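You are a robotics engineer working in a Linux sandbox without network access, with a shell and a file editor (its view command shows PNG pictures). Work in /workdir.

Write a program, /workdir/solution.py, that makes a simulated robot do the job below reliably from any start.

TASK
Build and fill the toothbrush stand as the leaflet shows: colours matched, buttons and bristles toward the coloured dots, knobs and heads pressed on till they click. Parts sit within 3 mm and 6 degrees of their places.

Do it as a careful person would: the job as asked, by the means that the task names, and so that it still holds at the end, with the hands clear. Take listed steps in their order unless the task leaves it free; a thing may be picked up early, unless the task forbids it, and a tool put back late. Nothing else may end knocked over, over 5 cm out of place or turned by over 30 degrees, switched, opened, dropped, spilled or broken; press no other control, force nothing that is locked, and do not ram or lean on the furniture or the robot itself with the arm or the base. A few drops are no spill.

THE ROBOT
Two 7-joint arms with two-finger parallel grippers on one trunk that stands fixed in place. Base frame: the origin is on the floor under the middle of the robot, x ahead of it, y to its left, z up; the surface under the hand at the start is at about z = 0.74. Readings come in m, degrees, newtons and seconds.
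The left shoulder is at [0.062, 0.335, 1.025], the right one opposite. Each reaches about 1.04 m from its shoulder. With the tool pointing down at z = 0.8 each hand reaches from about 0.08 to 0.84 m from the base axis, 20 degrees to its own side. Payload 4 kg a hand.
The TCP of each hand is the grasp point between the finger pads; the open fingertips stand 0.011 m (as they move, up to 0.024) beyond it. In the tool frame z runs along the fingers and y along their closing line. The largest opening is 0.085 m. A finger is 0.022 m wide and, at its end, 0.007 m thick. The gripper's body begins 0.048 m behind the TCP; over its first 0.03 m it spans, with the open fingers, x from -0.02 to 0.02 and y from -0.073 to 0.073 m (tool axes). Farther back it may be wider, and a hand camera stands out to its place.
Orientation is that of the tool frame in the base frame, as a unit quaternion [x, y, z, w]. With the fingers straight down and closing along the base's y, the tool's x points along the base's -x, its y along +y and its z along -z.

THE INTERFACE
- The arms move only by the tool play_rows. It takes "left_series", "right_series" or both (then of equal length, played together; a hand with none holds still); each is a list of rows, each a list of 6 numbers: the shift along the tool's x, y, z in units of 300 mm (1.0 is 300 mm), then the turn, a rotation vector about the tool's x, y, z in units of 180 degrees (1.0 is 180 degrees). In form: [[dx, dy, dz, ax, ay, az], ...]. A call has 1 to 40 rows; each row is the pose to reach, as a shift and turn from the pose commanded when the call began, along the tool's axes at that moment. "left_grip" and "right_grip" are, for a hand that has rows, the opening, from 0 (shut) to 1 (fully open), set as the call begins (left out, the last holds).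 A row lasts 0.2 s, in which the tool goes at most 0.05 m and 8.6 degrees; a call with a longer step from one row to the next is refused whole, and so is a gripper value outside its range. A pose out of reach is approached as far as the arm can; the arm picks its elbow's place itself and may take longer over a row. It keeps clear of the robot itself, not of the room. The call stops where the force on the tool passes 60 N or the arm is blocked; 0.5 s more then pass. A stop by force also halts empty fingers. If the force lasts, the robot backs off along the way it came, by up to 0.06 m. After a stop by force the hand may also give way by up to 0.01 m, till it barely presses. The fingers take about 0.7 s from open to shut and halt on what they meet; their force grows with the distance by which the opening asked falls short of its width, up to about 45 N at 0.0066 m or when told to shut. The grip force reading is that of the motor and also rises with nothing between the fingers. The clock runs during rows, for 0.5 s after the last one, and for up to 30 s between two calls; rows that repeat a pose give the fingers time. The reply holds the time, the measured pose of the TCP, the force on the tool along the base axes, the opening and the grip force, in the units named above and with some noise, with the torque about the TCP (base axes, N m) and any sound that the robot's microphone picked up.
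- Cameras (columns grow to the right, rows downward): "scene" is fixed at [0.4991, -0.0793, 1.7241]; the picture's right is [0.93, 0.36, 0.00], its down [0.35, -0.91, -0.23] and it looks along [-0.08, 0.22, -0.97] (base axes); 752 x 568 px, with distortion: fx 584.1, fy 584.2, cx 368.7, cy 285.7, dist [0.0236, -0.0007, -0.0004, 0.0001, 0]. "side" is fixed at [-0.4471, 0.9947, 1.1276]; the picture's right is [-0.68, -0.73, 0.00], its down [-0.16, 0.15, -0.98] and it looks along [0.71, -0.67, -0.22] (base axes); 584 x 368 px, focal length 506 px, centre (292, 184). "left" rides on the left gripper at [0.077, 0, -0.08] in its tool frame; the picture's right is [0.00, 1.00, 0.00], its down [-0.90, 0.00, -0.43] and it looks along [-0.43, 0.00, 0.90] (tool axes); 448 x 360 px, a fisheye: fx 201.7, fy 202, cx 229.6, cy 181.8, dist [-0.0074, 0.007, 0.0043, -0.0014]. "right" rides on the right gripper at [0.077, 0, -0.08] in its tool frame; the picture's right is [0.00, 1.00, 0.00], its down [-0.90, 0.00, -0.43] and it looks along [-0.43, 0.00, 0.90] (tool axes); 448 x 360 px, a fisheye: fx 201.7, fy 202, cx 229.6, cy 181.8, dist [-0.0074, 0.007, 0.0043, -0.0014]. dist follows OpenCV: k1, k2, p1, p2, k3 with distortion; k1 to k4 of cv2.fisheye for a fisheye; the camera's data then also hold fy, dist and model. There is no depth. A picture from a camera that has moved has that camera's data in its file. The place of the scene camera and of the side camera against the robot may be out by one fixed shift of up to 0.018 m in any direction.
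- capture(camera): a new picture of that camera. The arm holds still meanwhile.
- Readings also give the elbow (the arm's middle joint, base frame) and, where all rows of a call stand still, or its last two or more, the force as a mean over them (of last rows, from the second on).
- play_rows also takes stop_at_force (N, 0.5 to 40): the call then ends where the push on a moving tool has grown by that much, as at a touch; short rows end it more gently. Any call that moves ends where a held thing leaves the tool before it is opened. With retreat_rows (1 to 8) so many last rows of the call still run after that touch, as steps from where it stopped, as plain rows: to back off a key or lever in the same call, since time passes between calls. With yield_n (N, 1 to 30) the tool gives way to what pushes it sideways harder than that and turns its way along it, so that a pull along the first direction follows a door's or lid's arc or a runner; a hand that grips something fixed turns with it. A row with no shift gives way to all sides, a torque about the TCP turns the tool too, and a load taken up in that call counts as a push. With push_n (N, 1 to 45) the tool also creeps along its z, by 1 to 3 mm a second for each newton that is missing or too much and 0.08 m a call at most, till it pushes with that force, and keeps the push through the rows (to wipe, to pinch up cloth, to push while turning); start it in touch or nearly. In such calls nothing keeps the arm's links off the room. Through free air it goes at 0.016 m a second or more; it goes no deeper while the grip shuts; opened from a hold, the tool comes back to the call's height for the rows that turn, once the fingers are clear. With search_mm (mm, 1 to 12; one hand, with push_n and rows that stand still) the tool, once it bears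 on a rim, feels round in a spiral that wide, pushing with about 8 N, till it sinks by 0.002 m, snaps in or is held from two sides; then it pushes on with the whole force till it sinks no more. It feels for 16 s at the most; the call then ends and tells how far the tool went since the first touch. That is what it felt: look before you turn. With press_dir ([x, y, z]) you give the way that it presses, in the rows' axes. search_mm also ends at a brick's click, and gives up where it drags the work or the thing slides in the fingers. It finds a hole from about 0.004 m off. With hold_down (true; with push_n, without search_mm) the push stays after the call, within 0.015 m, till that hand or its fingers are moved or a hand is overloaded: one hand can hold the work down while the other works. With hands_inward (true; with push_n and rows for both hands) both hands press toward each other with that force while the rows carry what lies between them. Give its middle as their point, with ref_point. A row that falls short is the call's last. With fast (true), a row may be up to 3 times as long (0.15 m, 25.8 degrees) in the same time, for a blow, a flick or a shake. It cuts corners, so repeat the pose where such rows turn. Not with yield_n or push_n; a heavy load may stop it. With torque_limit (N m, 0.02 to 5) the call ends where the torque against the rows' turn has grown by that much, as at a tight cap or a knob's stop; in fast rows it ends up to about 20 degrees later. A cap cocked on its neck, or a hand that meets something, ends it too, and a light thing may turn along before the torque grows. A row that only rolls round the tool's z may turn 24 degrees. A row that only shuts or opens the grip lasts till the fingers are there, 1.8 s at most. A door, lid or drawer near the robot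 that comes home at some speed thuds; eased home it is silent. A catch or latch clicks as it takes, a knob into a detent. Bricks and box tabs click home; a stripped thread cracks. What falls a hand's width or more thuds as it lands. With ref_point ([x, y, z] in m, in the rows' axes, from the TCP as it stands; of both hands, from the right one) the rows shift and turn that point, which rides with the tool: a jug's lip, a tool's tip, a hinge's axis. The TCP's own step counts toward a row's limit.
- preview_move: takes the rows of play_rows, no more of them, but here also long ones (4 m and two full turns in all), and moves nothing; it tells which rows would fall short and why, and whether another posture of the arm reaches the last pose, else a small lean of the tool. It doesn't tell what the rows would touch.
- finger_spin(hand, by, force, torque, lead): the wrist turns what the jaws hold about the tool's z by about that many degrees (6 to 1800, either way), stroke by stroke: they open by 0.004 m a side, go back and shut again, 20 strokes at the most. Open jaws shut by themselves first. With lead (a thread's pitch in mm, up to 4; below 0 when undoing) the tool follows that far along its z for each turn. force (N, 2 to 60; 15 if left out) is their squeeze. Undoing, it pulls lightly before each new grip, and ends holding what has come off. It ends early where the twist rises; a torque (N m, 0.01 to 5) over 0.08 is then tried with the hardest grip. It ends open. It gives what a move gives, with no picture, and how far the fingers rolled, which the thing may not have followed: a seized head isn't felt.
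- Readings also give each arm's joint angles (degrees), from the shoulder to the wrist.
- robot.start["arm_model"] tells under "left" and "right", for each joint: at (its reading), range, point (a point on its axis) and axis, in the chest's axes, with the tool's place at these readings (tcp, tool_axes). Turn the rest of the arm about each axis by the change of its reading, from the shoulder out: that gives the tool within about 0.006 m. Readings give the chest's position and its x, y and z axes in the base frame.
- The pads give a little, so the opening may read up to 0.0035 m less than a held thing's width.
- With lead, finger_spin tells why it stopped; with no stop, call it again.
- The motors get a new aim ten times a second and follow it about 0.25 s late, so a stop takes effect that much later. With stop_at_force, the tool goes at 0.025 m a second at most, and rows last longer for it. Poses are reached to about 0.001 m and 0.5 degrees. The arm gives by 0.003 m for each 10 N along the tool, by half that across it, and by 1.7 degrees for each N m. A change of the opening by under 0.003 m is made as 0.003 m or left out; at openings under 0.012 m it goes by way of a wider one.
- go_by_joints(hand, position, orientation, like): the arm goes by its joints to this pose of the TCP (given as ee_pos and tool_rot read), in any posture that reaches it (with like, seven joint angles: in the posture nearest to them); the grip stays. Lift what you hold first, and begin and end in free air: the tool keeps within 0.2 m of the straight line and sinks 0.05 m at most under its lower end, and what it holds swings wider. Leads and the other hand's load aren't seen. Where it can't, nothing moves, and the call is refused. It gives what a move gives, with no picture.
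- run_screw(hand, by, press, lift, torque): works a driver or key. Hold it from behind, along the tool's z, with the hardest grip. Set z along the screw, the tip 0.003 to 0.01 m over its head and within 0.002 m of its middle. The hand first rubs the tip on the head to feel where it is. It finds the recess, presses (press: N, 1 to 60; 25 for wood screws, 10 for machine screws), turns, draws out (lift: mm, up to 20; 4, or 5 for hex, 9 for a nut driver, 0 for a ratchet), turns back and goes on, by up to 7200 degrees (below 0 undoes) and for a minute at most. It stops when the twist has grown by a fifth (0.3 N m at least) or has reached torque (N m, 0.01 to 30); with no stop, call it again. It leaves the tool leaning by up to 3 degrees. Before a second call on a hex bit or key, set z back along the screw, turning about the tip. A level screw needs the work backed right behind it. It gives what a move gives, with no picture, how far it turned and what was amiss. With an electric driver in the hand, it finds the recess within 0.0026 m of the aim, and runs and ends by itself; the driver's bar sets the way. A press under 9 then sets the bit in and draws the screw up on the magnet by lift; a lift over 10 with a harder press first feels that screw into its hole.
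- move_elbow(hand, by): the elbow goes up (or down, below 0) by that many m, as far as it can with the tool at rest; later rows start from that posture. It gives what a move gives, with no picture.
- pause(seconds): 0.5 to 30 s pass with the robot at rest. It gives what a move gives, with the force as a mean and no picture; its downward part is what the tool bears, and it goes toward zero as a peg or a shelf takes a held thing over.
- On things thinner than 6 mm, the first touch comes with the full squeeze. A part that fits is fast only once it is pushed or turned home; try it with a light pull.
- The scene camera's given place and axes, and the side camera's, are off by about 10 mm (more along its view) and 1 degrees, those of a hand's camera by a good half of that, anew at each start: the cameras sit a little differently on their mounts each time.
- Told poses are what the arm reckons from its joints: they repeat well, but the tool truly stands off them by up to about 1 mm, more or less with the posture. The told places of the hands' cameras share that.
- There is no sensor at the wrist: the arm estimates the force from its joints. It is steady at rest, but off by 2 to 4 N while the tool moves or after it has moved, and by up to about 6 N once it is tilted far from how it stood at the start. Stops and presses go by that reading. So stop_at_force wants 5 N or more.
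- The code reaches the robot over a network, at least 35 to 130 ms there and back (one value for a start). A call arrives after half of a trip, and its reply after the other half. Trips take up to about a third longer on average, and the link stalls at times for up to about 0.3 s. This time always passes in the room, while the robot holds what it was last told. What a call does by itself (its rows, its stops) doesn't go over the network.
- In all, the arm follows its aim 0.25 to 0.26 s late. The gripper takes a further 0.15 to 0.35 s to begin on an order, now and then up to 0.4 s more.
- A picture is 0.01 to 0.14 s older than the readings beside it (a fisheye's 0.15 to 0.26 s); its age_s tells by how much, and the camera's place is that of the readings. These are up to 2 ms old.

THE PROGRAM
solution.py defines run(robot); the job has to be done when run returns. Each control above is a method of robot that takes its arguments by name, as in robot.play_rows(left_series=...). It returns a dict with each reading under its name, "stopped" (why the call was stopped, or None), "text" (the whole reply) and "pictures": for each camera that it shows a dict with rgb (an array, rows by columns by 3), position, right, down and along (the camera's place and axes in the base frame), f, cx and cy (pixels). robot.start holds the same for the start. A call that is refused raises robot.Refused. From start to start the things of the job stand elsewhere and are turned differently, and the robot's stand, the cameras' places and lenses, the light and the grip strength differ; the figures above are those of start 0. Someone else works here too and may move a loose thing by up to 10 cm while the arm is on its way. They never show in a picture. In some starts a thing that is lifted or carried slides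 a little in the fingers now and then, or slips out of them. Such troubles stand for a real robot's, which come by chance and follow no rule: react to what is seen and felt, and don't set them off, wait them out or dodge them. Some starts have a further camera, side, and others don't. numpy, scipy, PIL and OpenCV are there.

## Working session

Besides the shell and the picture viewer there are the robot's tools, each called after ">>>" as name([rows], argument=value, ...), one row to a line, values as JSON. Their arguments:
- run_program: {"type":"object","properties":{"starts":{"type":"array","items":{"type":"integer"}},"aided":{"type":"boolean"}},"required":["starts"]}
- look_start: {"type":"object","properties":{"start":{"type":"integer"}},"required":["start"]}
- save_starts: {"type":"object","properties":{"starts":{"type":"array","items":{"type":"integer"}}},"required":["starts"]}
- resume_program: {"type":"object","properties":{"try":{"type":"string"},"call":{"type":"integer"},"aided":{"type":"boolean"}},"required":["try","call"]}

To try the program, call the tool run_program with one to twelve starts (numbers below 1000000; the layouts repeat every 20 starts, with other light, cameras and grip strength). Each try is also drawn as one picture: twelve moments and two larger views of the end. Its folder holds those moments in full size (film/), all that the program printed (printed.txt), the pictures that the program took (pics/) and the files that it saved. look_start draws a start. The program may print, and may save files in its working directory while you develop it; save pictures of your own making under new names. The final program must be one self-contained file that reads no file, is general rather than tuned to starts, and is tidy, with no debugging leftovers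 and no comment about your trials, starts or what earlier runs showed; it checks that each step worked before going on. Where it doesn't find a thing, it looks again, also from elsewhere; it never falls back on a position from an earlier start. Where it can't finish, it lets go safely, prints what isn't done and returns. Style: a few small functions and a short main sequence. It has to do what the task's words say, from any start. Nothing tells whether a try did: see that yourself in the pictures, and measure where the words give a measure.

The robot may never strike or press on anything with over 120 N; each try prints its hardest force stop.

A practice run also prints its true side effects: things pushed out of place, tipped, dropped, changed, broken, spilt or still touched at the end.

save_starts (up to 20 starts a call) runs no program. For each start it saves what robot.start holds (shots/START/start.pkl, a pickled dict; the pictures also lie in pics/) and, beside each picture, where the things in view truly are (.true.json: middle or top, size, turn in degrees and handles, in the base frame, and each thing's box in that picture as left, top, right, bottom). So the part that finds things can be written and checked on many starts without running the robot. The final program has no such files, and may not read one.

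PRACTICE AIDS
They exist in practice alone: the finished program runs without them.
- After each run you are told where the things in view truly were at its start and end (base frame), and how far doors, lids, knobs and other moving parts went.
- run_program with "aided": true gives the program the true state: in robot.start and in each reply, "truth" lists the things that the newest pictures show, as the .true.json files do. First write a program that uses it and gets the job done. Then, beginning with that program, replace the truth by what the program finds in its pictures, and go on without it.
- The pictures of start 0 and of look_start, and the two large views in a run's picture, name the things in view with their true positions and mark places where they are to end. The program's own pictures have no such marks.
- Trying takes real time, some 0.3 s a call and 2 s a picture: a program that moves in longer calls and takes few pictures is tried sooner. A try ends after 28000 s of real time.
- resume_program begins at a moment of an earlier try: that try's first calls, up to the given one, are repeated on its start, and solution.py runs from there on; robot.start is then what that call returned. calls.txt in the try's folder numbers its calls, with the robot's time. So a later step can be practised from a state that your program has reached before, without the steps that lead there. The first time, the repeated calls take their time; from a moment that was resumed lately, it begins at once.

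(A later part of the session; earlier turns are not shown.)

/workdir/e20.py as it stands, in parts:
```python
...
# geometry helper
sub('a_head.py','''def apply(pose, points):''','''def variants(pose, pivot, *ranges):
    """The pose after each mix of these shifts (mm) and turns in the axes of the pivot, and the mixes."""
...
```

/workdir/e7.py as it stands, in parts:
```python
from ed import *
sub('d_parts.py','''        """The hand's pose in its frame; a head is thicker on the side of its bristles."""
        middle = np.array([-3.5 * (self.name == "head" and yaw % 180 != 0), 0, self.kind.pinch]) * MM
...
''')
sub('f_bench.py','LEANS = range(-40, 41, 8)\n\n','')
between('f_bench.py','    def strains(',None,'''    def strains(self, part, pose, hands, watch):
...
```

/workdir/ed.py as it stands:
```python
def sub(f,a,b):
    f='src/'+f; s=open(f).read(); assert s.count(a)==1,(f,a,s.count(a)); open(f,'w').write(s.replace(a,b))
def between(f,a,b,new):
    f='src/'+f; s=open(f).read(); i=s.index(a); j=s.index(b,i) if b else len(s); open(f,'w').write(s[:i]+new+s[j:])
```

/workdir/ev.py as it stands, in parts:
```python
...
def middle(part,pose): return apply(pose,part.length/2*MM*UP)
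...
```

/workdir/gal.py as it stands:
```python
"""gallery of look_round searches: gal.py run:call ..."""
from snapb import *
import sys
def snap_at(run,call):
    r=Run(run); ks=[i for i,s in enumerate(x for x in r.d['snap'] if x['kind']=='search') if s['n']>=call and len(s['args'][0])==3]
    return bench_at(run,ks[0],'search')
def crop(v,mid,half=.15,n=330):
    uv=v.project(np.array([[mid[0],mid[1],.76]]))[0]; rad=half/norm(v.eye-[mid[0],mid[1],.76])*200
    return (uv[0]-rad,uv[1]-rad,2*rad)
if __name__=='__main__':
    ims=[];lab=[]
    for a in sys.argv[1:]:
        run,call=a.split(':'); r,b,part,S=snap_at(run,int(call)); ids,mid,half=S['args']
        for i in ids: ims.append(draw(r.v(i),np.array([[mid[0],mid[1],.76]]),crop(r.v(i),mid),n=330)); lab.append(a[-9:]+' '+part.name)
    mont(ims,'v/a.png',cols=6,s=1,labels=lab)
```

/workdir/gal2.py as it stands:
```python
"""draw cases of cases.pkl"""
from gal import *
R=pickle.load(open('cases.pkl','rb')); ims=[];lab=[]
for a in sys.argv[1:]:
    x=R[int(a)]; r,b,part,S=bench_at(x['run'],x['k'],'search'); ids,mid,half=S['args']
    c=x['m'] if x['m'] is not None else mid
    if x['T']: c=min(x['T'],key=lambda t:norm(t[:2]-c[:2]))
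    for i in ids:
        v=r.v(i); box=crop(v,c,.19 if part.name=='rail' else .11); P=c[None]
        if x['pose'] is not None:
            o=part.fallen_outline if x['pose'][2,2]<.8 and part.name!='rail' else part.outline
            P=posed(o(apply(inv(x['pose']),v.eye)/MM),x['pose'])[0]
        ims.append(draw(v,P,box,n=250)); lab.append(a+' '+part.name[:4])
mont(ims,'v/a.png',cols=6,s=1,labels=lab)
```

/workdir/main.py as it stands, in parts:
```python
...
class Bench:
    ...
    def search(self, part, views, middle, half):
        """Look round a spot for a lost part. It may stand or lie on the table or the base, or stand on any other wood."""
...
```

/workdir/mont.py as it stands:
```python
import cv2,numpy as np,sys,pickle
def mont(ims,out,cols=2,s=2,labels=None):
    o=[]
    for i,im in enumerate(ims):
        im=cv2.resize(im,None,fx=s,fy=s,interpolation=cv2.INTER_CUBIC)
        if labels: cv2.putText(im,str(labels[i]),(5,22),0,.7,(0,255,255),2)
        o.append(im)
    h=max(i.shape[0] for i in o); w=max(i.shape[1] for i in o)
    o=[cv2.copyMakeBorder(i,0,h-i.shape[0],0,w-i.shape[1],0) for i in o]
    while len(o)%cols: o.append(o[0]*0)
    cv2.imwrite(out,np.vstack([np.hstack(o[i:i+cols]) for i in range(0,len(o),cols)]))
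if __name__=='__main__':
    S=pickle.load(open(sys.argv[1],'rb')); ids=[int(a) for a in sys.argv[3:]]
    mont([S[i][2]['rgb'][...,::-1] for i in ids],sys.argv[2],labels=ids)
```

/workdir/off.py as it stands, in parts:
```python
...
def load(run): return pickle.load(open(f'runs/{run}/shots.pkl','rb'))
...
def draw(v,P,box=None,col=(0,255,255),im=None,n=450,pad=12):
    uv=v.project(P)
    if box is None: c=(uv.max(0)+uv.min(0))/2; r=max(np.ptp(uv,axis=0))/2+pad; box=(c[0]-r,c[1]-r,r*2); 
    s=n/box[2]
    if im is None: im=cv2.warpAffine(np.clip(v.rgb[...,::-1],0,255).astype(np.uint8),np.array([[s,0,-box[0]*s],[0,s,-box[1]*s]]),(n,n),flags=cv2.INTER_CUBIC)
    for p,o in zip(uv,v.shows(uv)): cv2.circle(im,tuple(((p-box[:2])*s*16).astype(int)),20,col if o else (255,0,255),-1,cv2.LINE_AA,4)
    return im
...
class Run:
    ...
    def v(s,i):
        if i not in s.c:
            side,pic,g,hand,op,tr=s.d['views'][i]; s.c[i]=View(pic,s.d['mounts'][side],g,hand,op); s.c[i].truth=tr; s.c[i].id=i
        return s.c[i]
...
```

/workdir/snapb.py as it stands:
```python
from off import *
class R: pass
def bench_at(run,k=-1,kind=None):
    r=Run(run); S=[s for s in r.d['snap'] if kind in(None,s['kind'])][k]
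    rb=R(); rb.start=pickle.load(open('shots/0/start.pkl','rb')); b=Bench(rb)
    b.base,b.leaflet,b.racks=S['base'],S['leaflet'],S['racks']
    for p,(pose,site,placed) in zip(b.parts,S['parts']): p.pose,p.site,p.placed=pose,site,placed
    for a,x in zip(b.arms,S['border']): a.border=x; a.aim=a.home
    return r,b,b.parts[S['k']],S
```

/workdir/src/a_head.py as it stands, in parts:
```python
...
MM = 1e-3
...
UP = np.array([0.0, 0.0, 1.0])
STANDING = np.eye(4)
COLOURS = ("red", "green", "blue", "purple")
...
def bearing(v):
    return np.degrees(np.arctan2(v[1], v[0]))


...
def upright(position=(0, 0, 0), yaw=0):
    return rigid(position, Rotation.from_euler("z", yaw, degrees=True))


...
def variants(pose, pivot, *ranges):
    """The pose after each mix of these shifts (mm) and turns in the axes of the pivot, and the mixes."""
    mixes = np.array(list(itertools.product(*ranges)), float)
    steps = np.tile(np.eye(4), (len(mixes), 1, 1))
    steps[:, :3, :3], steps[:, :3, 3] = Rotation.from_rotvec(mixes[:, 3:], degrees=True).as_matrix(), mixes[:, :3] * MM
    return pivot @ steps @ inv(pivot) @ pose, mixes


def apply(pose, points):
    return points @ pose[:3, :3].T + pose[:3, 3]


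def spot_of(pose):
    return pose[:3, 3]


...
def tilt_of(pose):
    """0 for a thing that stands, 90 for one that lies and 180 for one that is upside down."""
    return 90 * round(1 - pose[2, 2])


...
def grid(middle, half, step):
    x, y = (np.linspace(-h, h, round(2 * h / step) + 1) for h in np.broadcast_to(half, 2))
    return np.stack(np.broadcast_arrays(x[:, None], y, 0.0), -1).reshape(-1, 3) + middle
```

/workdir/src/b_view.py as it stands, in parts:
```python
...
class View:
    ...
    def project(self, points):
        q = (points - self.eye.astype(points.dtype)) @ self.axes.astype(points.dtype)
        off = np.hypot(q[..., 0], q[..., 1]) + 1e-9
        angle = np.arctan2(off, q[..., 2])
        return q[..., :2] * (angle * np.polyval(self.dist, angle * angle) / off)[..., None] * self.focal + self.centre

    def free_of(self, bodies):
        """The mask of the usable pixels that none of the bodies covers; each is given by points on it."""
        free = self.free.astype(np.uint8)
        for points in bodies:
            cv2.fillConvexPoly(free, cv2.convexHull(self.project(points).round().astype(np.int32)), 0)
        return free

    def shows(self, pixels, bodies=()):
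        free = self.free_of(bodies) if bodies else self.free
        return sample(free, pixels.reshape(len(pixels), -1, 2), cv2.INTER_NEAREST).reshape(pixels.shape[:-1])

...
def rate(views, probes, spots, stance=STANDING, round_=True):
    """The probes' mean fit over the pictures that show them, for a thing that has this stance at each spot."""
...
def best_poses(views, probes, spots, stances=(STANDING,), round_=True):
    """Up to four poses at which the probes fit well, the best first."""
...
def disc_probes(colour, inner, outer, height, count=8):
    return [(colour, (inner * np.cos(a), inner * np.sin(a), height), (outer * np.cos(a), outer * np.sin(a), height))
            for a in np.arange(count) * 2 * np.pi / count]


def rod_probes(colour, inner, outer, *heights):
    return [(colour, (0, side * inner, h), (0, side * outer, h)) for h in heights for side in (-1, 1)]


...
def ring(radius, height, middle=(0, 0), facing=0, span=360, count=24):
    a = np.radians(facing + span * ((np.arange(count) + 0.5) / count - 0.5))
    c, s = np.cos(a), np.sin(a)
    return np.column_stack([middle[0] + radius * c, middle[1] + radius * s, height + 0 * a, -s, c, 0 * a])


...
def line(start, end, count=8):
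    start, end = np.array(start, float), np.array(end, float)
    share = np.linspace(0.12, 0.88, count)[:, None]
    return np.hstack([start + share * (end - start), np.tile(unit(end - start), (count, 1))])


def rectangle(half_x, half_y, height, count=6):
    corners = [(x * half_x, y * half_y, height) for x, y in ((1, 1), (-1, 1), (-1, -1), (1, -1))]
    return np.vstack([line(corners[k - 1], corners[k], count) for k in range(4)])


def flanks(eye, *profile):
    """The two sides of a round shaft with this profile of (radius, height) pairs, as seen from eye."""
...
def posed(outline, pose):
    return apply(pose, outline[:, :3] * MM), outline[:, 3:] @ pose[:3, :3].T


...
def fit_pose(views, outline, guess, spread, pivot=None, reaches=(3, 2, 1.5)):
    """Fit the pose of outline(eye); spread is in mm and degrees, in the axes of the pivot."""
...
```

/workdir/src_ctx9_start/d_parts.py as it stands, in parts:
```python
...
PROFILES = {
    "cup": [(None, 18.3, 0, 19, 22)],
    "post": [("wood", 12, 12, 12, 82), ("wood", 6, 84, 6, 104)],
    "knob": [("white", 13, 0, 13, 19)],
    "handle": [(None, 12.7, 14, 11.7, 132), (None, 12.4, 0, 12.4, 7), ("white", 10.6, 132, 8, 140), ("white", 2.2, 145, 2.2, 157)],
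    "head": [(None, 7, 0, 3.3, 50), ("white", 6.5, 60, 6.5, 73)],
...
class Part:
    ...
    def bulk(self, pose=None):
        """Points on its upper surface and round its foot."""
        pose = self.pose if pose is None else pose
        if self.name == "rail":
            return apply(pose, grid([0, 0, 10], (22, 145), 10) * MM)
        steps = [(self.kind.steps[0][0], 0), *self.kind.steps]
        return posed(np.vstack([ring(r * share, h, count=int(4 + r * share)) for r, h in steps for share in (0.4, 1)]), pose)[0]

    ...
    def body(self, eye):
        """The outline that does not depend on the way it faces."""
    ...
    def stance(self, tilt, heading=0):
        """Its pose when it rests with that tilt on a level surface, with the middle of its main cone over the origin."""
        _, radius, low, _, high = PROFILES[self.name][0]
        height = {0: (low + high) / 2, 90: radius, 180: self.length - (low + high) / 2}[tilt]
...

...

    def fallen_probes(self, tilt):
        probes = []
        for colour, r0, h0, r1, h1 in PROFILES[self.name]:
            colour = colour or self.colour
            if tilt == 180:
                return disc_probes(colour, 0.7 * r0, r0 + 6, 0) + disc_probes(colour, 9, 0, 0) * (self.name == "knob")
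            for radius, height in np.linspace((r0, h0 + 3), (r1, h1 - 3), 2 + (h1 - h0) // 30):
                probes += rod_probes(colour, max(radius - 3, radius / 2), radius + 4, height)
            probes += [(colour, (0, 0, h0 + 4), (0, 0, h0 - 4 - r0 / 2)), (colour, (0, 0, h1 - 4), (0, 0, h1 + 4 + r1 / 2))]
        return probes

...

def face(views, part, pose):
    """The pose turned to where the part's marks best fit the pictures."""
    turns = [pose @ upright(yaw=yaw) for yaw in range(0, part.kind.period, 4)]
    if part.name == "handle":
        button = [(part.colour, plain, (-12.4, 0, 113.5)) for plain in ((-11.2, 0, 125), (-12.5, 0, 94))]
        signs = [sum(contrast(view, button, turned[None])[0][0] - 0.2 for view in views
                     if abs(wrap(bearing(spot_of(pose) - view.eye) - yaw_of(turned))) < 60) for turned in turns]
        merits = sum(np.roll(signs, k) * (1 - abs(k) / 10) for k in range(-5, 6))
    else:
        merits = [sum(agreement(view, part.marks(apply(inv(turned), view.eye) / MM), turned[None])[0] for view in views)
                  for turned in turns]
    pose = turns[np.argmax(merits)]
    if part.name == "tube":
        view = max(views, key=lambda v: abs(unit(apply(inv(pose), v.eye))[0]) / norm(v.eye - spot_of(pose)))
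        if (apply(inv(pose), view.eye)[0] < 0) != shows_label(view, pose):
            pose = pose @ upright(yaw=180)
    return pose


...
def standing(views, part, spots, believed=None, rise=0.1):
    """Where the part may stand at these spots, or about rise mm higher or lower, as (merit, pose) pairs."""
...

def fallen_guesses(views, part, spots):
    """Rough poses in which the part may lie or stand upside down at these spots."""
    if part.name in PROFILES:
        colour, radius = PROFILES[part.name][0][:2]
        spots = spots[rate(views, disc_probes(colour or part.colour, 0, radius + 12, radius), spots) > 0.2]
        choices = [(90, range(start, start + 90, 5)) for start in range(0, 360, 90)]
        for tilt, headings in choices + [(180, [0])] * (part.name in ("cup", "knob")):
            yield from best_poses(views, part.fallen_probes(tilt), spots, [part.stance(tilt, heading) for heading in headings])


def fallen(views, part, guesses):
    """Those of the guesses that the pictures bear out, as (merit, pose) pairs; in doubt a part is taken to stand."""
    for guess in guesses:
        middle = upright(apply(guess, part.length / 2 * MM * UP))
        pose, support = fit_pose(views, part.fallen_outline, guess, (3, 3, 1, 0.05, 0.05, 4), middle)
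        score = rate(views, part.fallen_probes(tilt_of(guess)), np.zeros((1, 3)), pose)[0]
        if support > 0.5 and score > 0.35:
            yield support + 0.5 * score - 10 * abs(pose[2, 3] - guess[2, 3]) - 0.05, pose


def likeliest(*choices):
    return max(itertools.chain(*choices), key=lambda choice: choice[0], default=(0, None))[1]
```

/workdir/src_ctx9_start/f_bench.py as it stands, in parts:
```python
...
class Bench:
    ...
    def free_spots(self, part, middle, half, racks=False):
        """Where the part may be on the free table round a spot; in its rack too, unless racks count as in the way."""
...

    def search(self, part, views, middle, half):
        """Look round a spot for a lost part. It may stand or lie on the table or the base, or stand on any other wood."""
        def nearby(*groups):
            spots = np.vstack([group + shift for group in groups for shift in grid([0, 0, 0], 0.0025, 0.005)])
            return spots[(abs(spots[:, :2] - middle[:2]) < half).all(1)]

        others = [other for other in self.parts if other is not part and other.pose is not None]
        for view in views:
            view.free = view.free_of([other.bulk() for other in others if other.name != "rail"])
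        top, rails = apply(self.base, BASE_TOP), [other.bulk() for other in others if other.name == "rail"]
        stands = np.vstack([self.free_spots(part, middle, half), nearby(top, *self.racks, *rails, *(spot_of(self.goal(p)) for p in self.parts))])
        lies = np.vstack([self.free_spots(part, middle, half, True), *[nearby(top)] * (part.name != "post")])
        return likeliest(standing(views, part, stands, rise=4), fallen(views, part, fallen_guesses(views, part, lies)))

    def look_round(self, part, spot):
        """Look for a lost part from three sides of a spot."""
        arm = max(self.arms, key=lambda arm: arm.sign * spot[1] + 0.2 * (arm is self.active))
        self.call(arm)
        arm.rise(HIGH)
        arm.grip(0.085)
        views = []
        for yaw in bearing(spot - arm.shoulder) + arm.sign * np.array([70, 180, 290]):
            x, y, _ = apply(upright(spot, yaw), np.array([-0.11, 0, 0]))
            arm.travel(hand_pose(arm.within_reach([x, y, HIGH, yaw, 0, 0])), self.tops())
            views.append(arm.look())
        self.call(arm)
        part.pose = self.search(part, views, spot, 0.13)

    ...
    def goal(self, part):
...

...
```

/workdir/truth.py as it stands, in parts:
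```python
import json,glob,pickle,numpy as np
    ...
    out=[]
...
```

View /workdir/v/a.png

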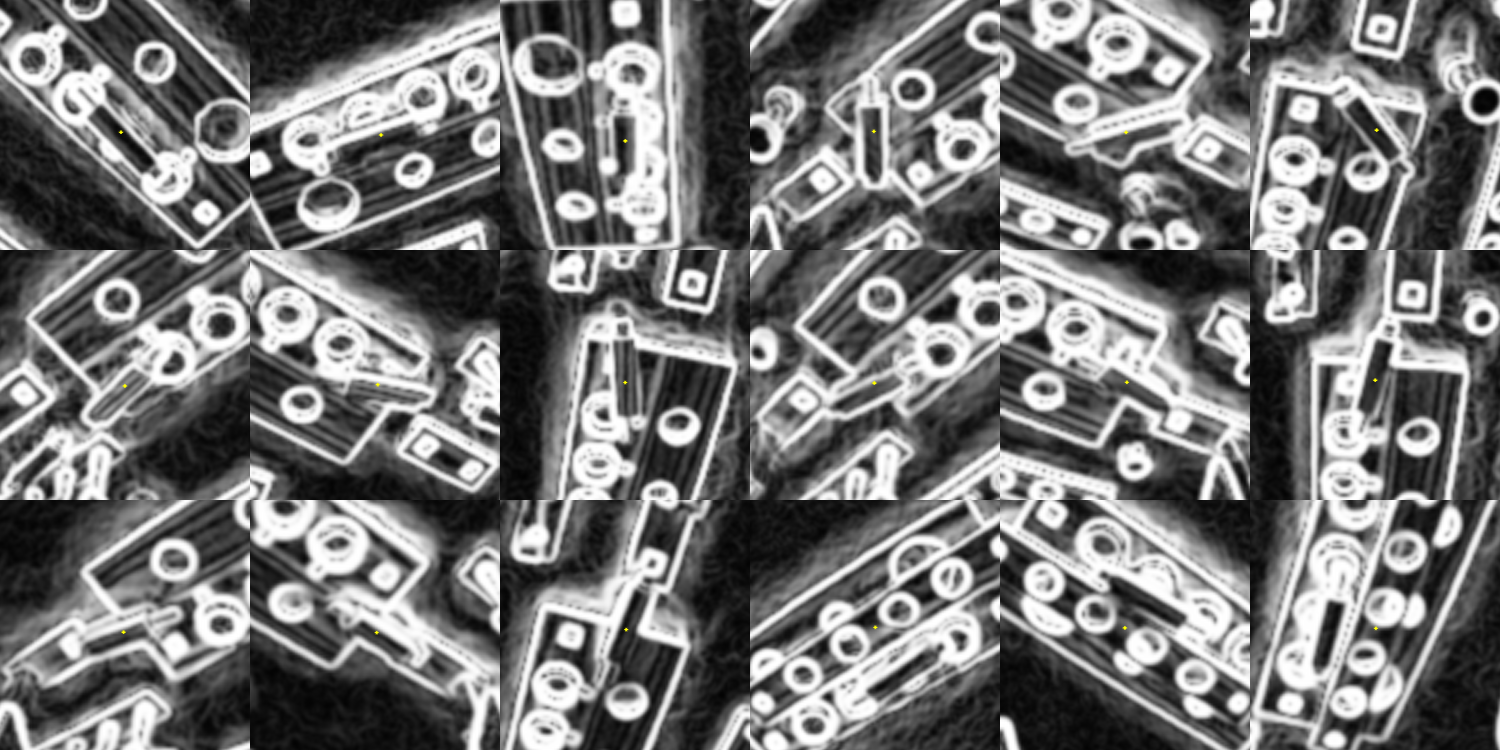

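```bash
cd /workdir && cat > e21.py <<'EOF'
from ed import *
sub('d_parts.py','''    "knob": [("white", 13, 0, 13, 19)],''','''    "rail": [("wood", 5, 0, 5, 10)],
    "knob": [("white", 13, 0, 13, 19)],''')
sub('d_parts.py','''[("wood", 12, 12, 12, 82), ("wood", 6, 84, 6, 104)]''','''[("wood", 11, 12, 11, 82), ("wood", 6, 84, 6, 104)]''')
between('d_parts.py','''    def fallen_probes(self, tilt):''','''def face(views''','''    def pivot(self, pose):
        """A level frame in its middle, with x along it if it lies."""
        return upright(apply(pose, self.length / 2 * MM * UP), bearing(pose[:3, 2 * (tilt_of(pose) == 90)]))

    def fallen_probes(self, tilt):
        """Wood may lie on wood, so edges count too."""
        if self.name == "rail":
            return self.probes() + [("edge", (x, y, 10), (0, y + 26 * np.sign(y), 10)) for y in STATIONS for x in (-22, -14, 14, 22)]
        if self.name == "post":
            return (rod_probes("wood", 7, 20, 25, 65) + rod_probes("wood", 2, 13, 97) + [("wood", (0, 0, 5), (0, 0, -10))]
                    + [("edge", (-11, y, h), (-11, 0, h)) for y in (-11, 11) for h in (20, 38, 56, 74)]
                    + [("edge", (-11, y, end), (-11, y, h)) for y in (-5, 5) for end, h in ((12, 22), (82, 72))])
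        probes = []
        for colour, r0, h0, r1, h1 in PROFILES[self.name]:
            colour = colour or self.colour
            if tilt == 180:
                return disc_probes(colour, 0.7 * r0, r0 + 6, 0) + disc_probes(colour, 9, 0, 0) * (self.name == "knob")
            for radius, height in np.linspace((r0, h0 + 3), (r1, h1 - 3), 2 + (h1 - h0) // 30):
                probes += rod_probes(colour, max(radius - 3, radius / 2), radius + 4, height)
            probes += [(colour, (0, 0, h0 + 4), (0, 0, h0 - 4 - r0 / 2)), (colour, (0, 0, h1 - 4), (0, 0, h1 + 4 + r1 / 2))]
        return probes

    def fallen_outline(self, eye):
        if self.name == "rail":
            return self.body(eye)
        rows = []
        if self.name == "post":
            faces = ((-11, -11, 11, 12, 82), (-8, -8, 8, 0, 12))
            rows += [line((x, y0, h), (x, y1, h), 4) for x, y0, y1, h0, h1 in faces for h in (h0, h1)[:1 + (h0 > 0)]]
            rows += [line((x, y, h0), (x, y, h1), 2 + h0 // 2) for x, y0, y1, h0, h1 in faces for y in (y0, y1)]
        for _, r0, h0, r1, h1 in PROFILES[self.name][self.name == "post":]:
            if eye[2] < -2 * np.hypot(*eye[:2]) / 2:
                return np.vstack([ring(r0, h0), arc(eye, r1, h1)] + [ring(6, 0)] * (self.name == "knob"))
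            rows += [arc(eye, r0, h0, 5), arc(eye, r1, h1, 5), flanks(eye, *np.linspace((r0, h0), (r1, h1), 2 + (h1 - h0) // 30))]
        return np.vstack(rows)


''')
sub('d_parts.py','''if eye[2] < -2 * np.hypot(*eye[:2]) / 2:''','''if self.length < 30 and eye[2] < -np.hypot(*eye[:2]):''')
between('d_parts.py','''def fallen_guesses(''','''def likeliest(''','''def fallen_guesses(views, part, spots):
    """Rough poses in which the part may lie, lean or stand upside down at these spots."""
    colour, radius = PROFILES[part.name][0][:2]
    spots = spots[rate(views, disc_probes(colour or part.colour, 0, 90 if colour == "wood" else radius + 12, radius), spots) > 0.2]
    choices = [(90 * (part.name != "rail"), range(start, start + 90, 5)) for start in range(0, min(2 * part.kind.period, 360) if part.name == "rail" else 360, 90)]
    for tilt, headings in choices[:2 if part.name == "rail" else 4] + [(180, [0])] * (part.length < 30 and part.name != "rail"):
        probes = part.fallen_probes(tilt)
        for guess in best_poses(views, probes, spots, [part.stance(tilt, heading) for heading in headings], colour != "wood"):
            for steps in np.outer([1, 0.4], range(-2, 3)):
                poses, _ = variants(guess, part.pivot(guess), 5 * steps, 3 * steps, 6 * steps, [0] if tilt == 90 else 5 * steps,
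                                    12 * steps, [0] if tilt == 180 else 3 * steps)
                guess = poses[rate(views, probes, ORIGIN, poses, colour != "wood").argmax()]
            yield guess


def fallen(views, part, guesses):
    """Those of the guesses that the pictures bear out, as (merit, pose) pairs; in doubt a part is taken to stand."""
    for guess in guesses:
        free = 4 if len(views) > 1 else 0.3
        spread = 3, 3, free, 0.05 if tilt_of(guess) == 90 else free, free, 4
        pose, support = fit_pose(views, part.fallen_outline, guess, spread, part.pivot(guess))
        score = rate(views, part.fallen_probes(tilt_of(guess)), ORIGIN, pose, part.name not in ("post", "rail"))[0]
        if support > 0.5 and score > 0.35:
            yield support + 0.5 * score - 0.05, pose


''')
sub('a_head.py','''STANDING = np.eye(4)''','''STANDING, ORIGIN = np.eye(4), np.zeros((1, 3))''')
between('f_bench.py','''        others = [other for other in self.parts if other is not part''','''    def look_round(''','''        others = [other for other in self.parts if other is not part and other.pose is not None]
        for view in views:
            view.free = view.free_of([other.bulk() for other in others if other.length > 30 or other.colour == part.colour != None])
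        top, rails = apply(self.base, BASE_TOP), [other.bulk() for other in others if other.name == "rail"]
        stands = np.vstack([self.free_spots(part, middle, half), nearby(top, *self.racks, *rails, *(spot_of(self.goal(p)) for p in self.parts))])
        lies = np.vstack([grid([*middle[:2], self.base[2, 3] - BASE_HEIGHT + 0.003], half, 0.004), nearby(top + 0.005 * UP, *self.racks, *rails)])
        return likeliest(standing(views, part, stands, rise=4), fallen(views, part, fallen_guesses(views, part, lies)))

''')
EOF
python e21.py && OMP_NUM_THREADS=1 python ev.py post rail -v
```

```text
0 70 0 post ok true [494  19 781] found (array([494,  18, 781]), 89)  4s
1 70 1 post out true [494  19 781] found None far 5s
2 70 2 rail ok true [456  24 765] found (array([456,  25, 766]), 0)  5s
3 71 0 post ok true [416 198 751] found (array([416, 200, 750]), 89)  3s
4 71 1 post ok true [ 501 -193  757] found (array([ 500, -193,  758]), 102)  4s
5 71 2 rail ok true [509   8 775] found (array([508,   8, 775]), 0)  5s
6 72 0 post ok true [ 442 -126  771] found (array([ 442, -126,  770]), 90)  4s
7 72 1 post ok true [ 466 -244  806] found (array([ 466, -244,  805]), 0)  4s
8 72 2 rail BAD true [] found (array([511,  -1, 758]), 6) far 5s
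9 74 0 post ok true [ 521 -263  751] found (array([ 520, -263,  749]), 89)  4s
10 74 1 post ok true [ 494 -119  777] found (array([ 493, -119,  775]), 79)  4s
11 74 2 rail ok true [407  16 765] found (array([406,  15, 764]), 0)  5s
12 75 0 post ok true [ 532 -187  772] found (array([ 533, -187,  771]), 85)  4s
13 75 1 post ok true [ 580 -223  751] found (array([ 580, -223,  751]), 90)  4s
14 75 2 rail ok true [480 -69 765] found (array([480, -70, 764]), 0)  5s
15 76 0 post MISS true [ 412 -149  771] found None  4s
16 76 1 post ok true [536 -36 751] found (array([537, -34, 749]), 90)  5s
17 76 2 rail ok true [411   9 777] found (array([412,  11, 775]), 9)  6s
18 77 0 post ok true [421  35 751] found (array([421,  35, 750]), 90)  3s
19 77 1 post ok true [ 608 -220  751] found (array([ 609, -220,  749]), 89)  4s
20 77 2 rail ok true [353 -62 745] found (array([353, -63, 744]), 0)  6s
ok 18 bad 1 miss 1 out 1 mean t 4.5
```

```bash
cd /workdir && python - <<'EOF'
from off import *
r=Run('034_start72')
for i in (45,50,55,60,70): print(i,[(t['name'][:9],t['centre']) for t in (r.v(i).truth or [])][:3],len(r.v(i).truth or []))
EOF
OMP_NUM_THREADS=1 python ev.py
```

```text
45 [('square po', [0.442, -0.126, 0.771]), ('square po', [0.455, -0.271, 0.796]), ('brush rai', [0.284, -0.04, 0.745])] 16
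50 [('square po', [0.442, -0.126, 0.771]), ('square po', [0.466, -0.244, 0.806]), ('brush rai', [0.284, -0.04, 0.745])] 16
55 [] 0
60 [] 0
70 [] 0
5 70 5 head BAD true [] found (array([495, -25, 791]), 0) far 3s
6 70 6 head BAD true [] found (array([ 488, -192,  749]), 94) far 3s
13 71 3 knob BAD true [438 -81 758] found (array([438, -81, 767]), 0)  2s
15 71 5 handle BAD true [672 371 753] found (array([659, 363, 753]), 79) far 1s
16 71 6 head BAD true [] found (array([626,  39, 761]), 97) far 3s
17 71 7 head BAD true [] found (array([ 525, -204,  751]), 89) far 3s
23 72 2 rail BAD true [] found (array([511,  -1, 758]), 6) far 6s
24 72 3 knob BAD true [] found (array([ 507, -198,  757]), 0) far 1s
27 72 6 head BAD true [] found (array([465, -71, 765]), 92) far 2s
28 72 7 head BAD true [] found (array([578, -57, 750]), 90) far 2s
29 72 8 beaker BAD true [] found (array([445, 188, 765]), 87) far 2s
30 72 9 timer BAD true [] found (array([388, -40, 770]), 98) far 1s
41 74 6 head BAD true [] found (array([502, -25, 792]), 0) far 2s
42 74 7 head BAD true [] found (array([ 585, -138,  743]), 90) far 2s
52 75 6 head BAD true [] found (array([499, -53, 778]), 75) far 4s
53 75 7 head BAD true [] found (array([617, -58, 759]), 108) far 3s
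55 75 9 timer MISS true [ 538 -217  767] found None  0s
57 76 0 post MISS true [ 412 -149  771] found None  4s
60 76 3 knob MISS true [414 -36 796] found None  2s
63 76 6 head BAD true [] found (array([535, -83, 747]), 88) far 2s
64 76 7 head BAD true [] found (array([ 474, -294,  753]), 93) far 3s
74 77 6 head BAD true [] found (array([553, -77, 792]), 0) far 2s
75 77 7 head BAD true [] found (array([609, -61, 748]), 95) far 2s
ok 42 bad 20 miss 3 out 14 mean t 2.5
```

```bash
cd /workdir && python gal2.py 5 6 16 17 27 28 41 42 52 53 63 64 74 75 15 55 60 57
```

```text
(no output)
```

View /workdir/v/a.png

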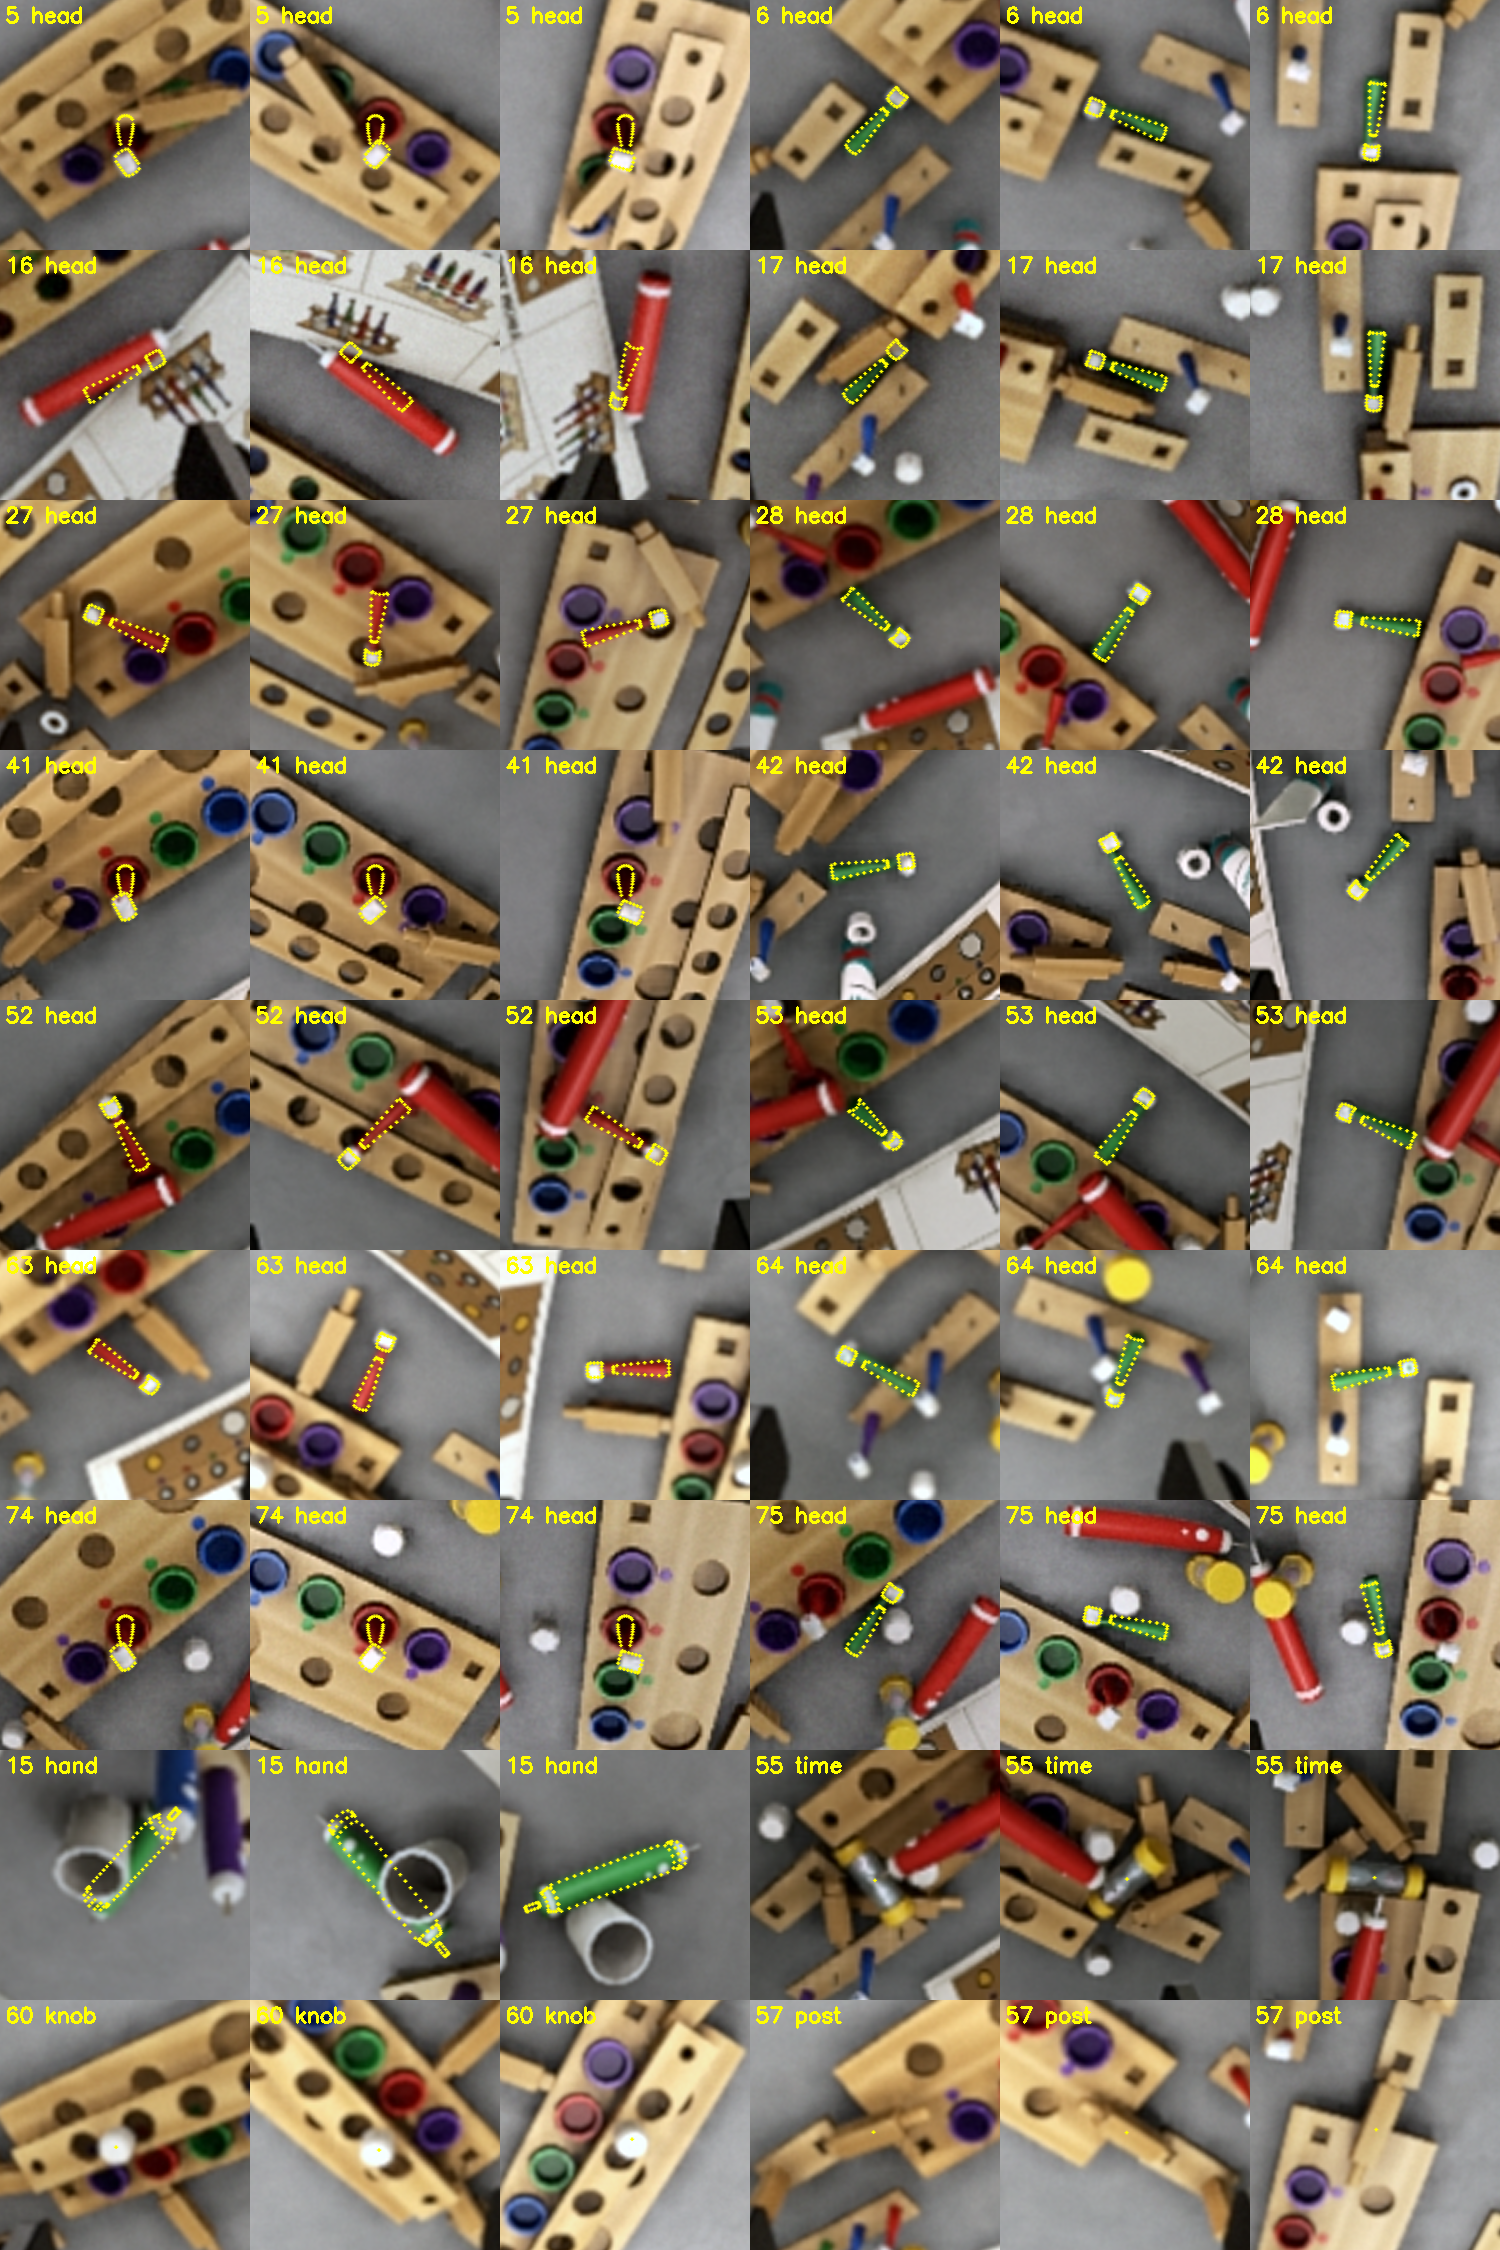

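```bash
cd /workdir && cat > t61.py <<'EOF'
from gal import *
R=pickle.load(open('cases.pkl','rb'))
F=main.fallen
def f(views,part,guesses):
    for g in guesses:
        free=4; pose,sup=fit_pose(views,part.fallen_outline,g,(3,3,free,.05 if tilt_of(g)==90 else free,free,4),part.pivot(g))
        sc=[rate(views,part.fallen_probes(tilt_of(g)),ORIGIN,p,part.name not in('post','rail'))[0] for p in (g,pose)]
        print('  ',(part.pivot(g)[:3,3]*1e3).round(),'->',(part.pivot(pose)[:3,3]*1e3).round(),'head %.0f tilt %.0f sup %.2f sc %.2f %.2f'%(bearing(pose[:3,2]),np.degrees(np.arccos(pose[2,2])),sup,*sc))
        yield from F(views,part,[g])
main.fallen=f
for a in sys.argv[1:]:
    x=R[int(a)]; r,b,part,S=bench_at(x['run'],x['k'],'search'); ids,mid,half=S['args']; print(a,part,x['T'])
    b.search(part,[r.v(i) for i in ids],mid,half)
EOF
python t61.py 15 57 0 2 23
```

```text
15 green handle [array([0.67, 0.37, 0.75])]
   [654. 364. 761.] -> [659. 363. 753.] head -153 tilt 79 sup 0.57 sc 0.46 0.36
   [611. 341. 752.] -> [611. 340. 750.] head -153 tilt 93 sup 0.33 sc 0.36 0.28
   [605. 328. 752.] -> [606. 325. 756.] head -143 tilt 84 sup 0.35 sc 0.36 0.21
57 post [array([ 0.41, -0.15,  0.77])]
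   [ 476. -107.  750.] -> [ 475. -107.  750.] head 86 tilt 83 sup 0.47 sc 0.53 0.49
   [ 476. -105.  750.] -> [ 475. -107.  751.] head 86 tilt 83 sup 0.49 sc 0.54 0.50
   [477. -59. 740.] -> [474. -59. 741.] head 81 tilt 62 sup 0.45 sc 0.44 0.38
   [415. -50. 763.] -> [416. -49. 766.] head -5 tilt 115 sup 0.31 sc 0.41 0.39
   [ 362. -106.  748.] -> [ 362. -107.  747.] head 91 tilt 91 sup 0.35 sc 0.50 0.49
   [364. -31. 751.] -> [362. -32. 747.] head 92 tilt 91 sup 0.30 sc 0.44 0.41
   [ 476. -106.  750.] -> [ 475. -107.  751.] head 86 tilt 83 sup 0.46 sc 0.53 0.50
   [ 362. -107.  748.] -> [ 362. -107.  747.] head 91 tilt 91 sup 0.34 sc 0.51 0.49
   [364. -44. 748.] -> [362. -43. 747.] head -92 tilt 91 sup 0.32 sc 0.43 0.40
   [ 407. -191.  766.] -> [ 407. -189.  766.] head -99 tilt 85 sup 0.36 sc 0.38 0.36
   [ 475. -115.  751.] -> [ 475. -118.  750.] head -93 tilt 101 sup 0.47 sc 0.44 0.34
   [362.  -0. 748.] -> [362.  -2. 747.] head -92 tilt 94 sup 0.25 sc 0.41 0.39
   [364. -43. 748.] -> [362. -43. 747.] head -93 tilt 91 sup 0.33 sc 0.44 0.41
   [ 363. -117.  748.] -> [ 363. -118.  747.] head -89 tilt 89 sup 0.40 sc 0.45 0.45
   [477.  20. 752.] -> [475.  20. 749.] head -90 tilt 96 sup 0.45 sc 0.43 0.34
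   [478. -34. 754.] -> [477. -35. 758.] head -88 tilt 91 sup 0.45 sc 0.42 0.37
0 post [array([0.49, 0.02, 0.78])]
   [538. 228. 749.] -> [539. 229. 750.] head 84 tilt 116 sup 0.44 sc 0.64 0.55
   [494.  24. 781.] -> [495.  28. 782.] head 86 tilt 89 sup 0.70 sc 0.60 0.52
   [550. 243. 748.] -> [550. 241. 752.] head 63 tilt 98 sup 0.40 sc 0.50 0.38
   [564. 225. 761.] -> [563. 226. 760.] head 86 tilt 77 sup 0.58 sc 0.52 0.36
   [539. 223. 752.] -> [539. 222. 755.] head 89 tilt 92 sup 0.62 sc 0.66 0.56
   [537. 273. 761.] -> [539. 277. 759.] head 85 tilt 110 sup 0.35 sc 0.55 0.33
   [539. 238. 746.] -> [539. 238. 755.] head 91 tilt 87 sup 0.52 sc 0.64 0.46
   [539. 221. 755.] -> [538. 222. 759.] head 95 tilt 109 sup 0.46 sc 0.65 0.61
   [494.  19. 781.] -> [494.  18. 781.] head -94 tilt 89 sup 0.76 sc 0.65 0.63
   [539. 240. 749.] -> [538. 234. 756.] head -96 tilt 76 sup 0.54 sc 0.59 0.42
   [542. 240. 740.] -> [544. 243. 739.] head -104 tilt 59 sup 0.47 sc 0.57 0.31
   [539. 227. 745.] -> [539. 229. 749.] head -95 tilt 93 sup 0.50 sc 0.57 0.51
   [539. 240. 749.] -> [538. 233. 756.] head -96 tilt 77 sup 0.60 sc 0.59 0.47
   [538. 251. 755.] -> [539. 250. 754.] head -88 tilt 94 sup 0.51 sc 0.57 0.48
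   [541. 225. 749.] -> [540. 230. 750.] head -99 tilt 68 sup 0.57 sc 0.57 0.48
   [494.  19. 781.] -> [494.  18. 781.] head -94 tilt 89 sup 0.77 sc 0.65 0.63
2 rail [array([0.46, 0.02, 0.77])]
   [455.  28. 765.] -> [456.  25. 766.] head -155 tilt 0 sup 0.90 sc 0.58 0.58
   [455.  27. 765.] -> [456.  25. 766.] head -160 tilt 0 sup 0.91 sc 0.58 0.58
   [455.  28. 765.] -> [456.  25. 765.] head -161 tilt 1 sup 0.90 sc 0.57 0.58
   [481. 116. 767.] -> [478. 114. 766.] head -158 tilt 8 sup 0.29 sc 0.45 0.32
   [491.  69. 759.] -> [491.  68. 757.] head -2 tilt 14 sup 0.40 sc 0.45 0.43
   [443.  22. 783.] -> [443.  25. 785.] head 110 tilt 7 sup 0.41 sc 0.49 0.47
23 rail []
   [474.   5. 755.] -> [474.   9. 753.] head 143 tilt 3 sup 0.38 sc 0.47 0.35
   [511.  -0. 760.] -> [512.  -1. 758.] head 1 tilt 7 sup 0.57 sc 0.54 0.53
   [511.  -0. 760.] -> [512.  -1. 758.] head 1 tilt 6 sup 0.56 sc 0.54 0.53
   [483.   4. 757.] -> [481.   7. 755.] head 175 tilt 38 sup 0.42 sc 0.49 0.42
   [501.   1. 765.] -> [499.   2. 765.] head 167 tilt 21 sup 0.48 sc 0.50 0.46
   [491.   2. 760.] -> [491.   2. 755.] head 177 tilt 10 sup 0.43 sc 0.47 0.41
   [511.  -1. 760.] -> [511.  -1. 758.] head -2 tilt 6 sup 0.59 sc 0.54 0.51
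   [498.  57. 764.] -> [497.  59. 764.] head 130 tilt 10 sup 0.40 sc 0.47 0.38
```

```bash
cd /workdir && python - <<'EOF'
from gal import *
r,b,part,S=bench_at('034_start71',1,'search')
print([ (np.round(k.mean(0)*1e3)) for k in b.racks])
ims=[]
def rect(pts,hx,hy):
    c=pts.mean(0); return posed(rectangle(hx,hy+np.ptp(pts[:,1])/2e-3,0,14),upright(c))[0]
K=np.array([k.mean(0) for k in b.racks])
for P,(hx,hy) in ((K[:2],(20,22)),(K[2:6],(24,28)),(K[6:],(16,22))):
    R_=rect(P,hx,hy)
    vs=sorted(range(60),key=lambda i:-r.v(i).shows(r.v(i).project(R_)[None]).mean()/(norm(r.v(i).eye-R_.mean(0))+.3))[:3]
    ims+=[draw(r.v(i),R_,n=400) for i in vs]
mont(ims,'v/a.png',cols=3,s=1)
EOF
```

```text
[array([ 455., -208.,  755.]), array([ 455., -270.,  755.]), array([549., 206., 775.]), array([550., 380., 775.]), array([549., 264., 775.]), array([549., 322., 775.]), array([ 555., -202.,  749.]), array([ 554., -298.,  749.]), array([ 554., -250.,  749.]), array([ 554., -346.,  749.])]
```

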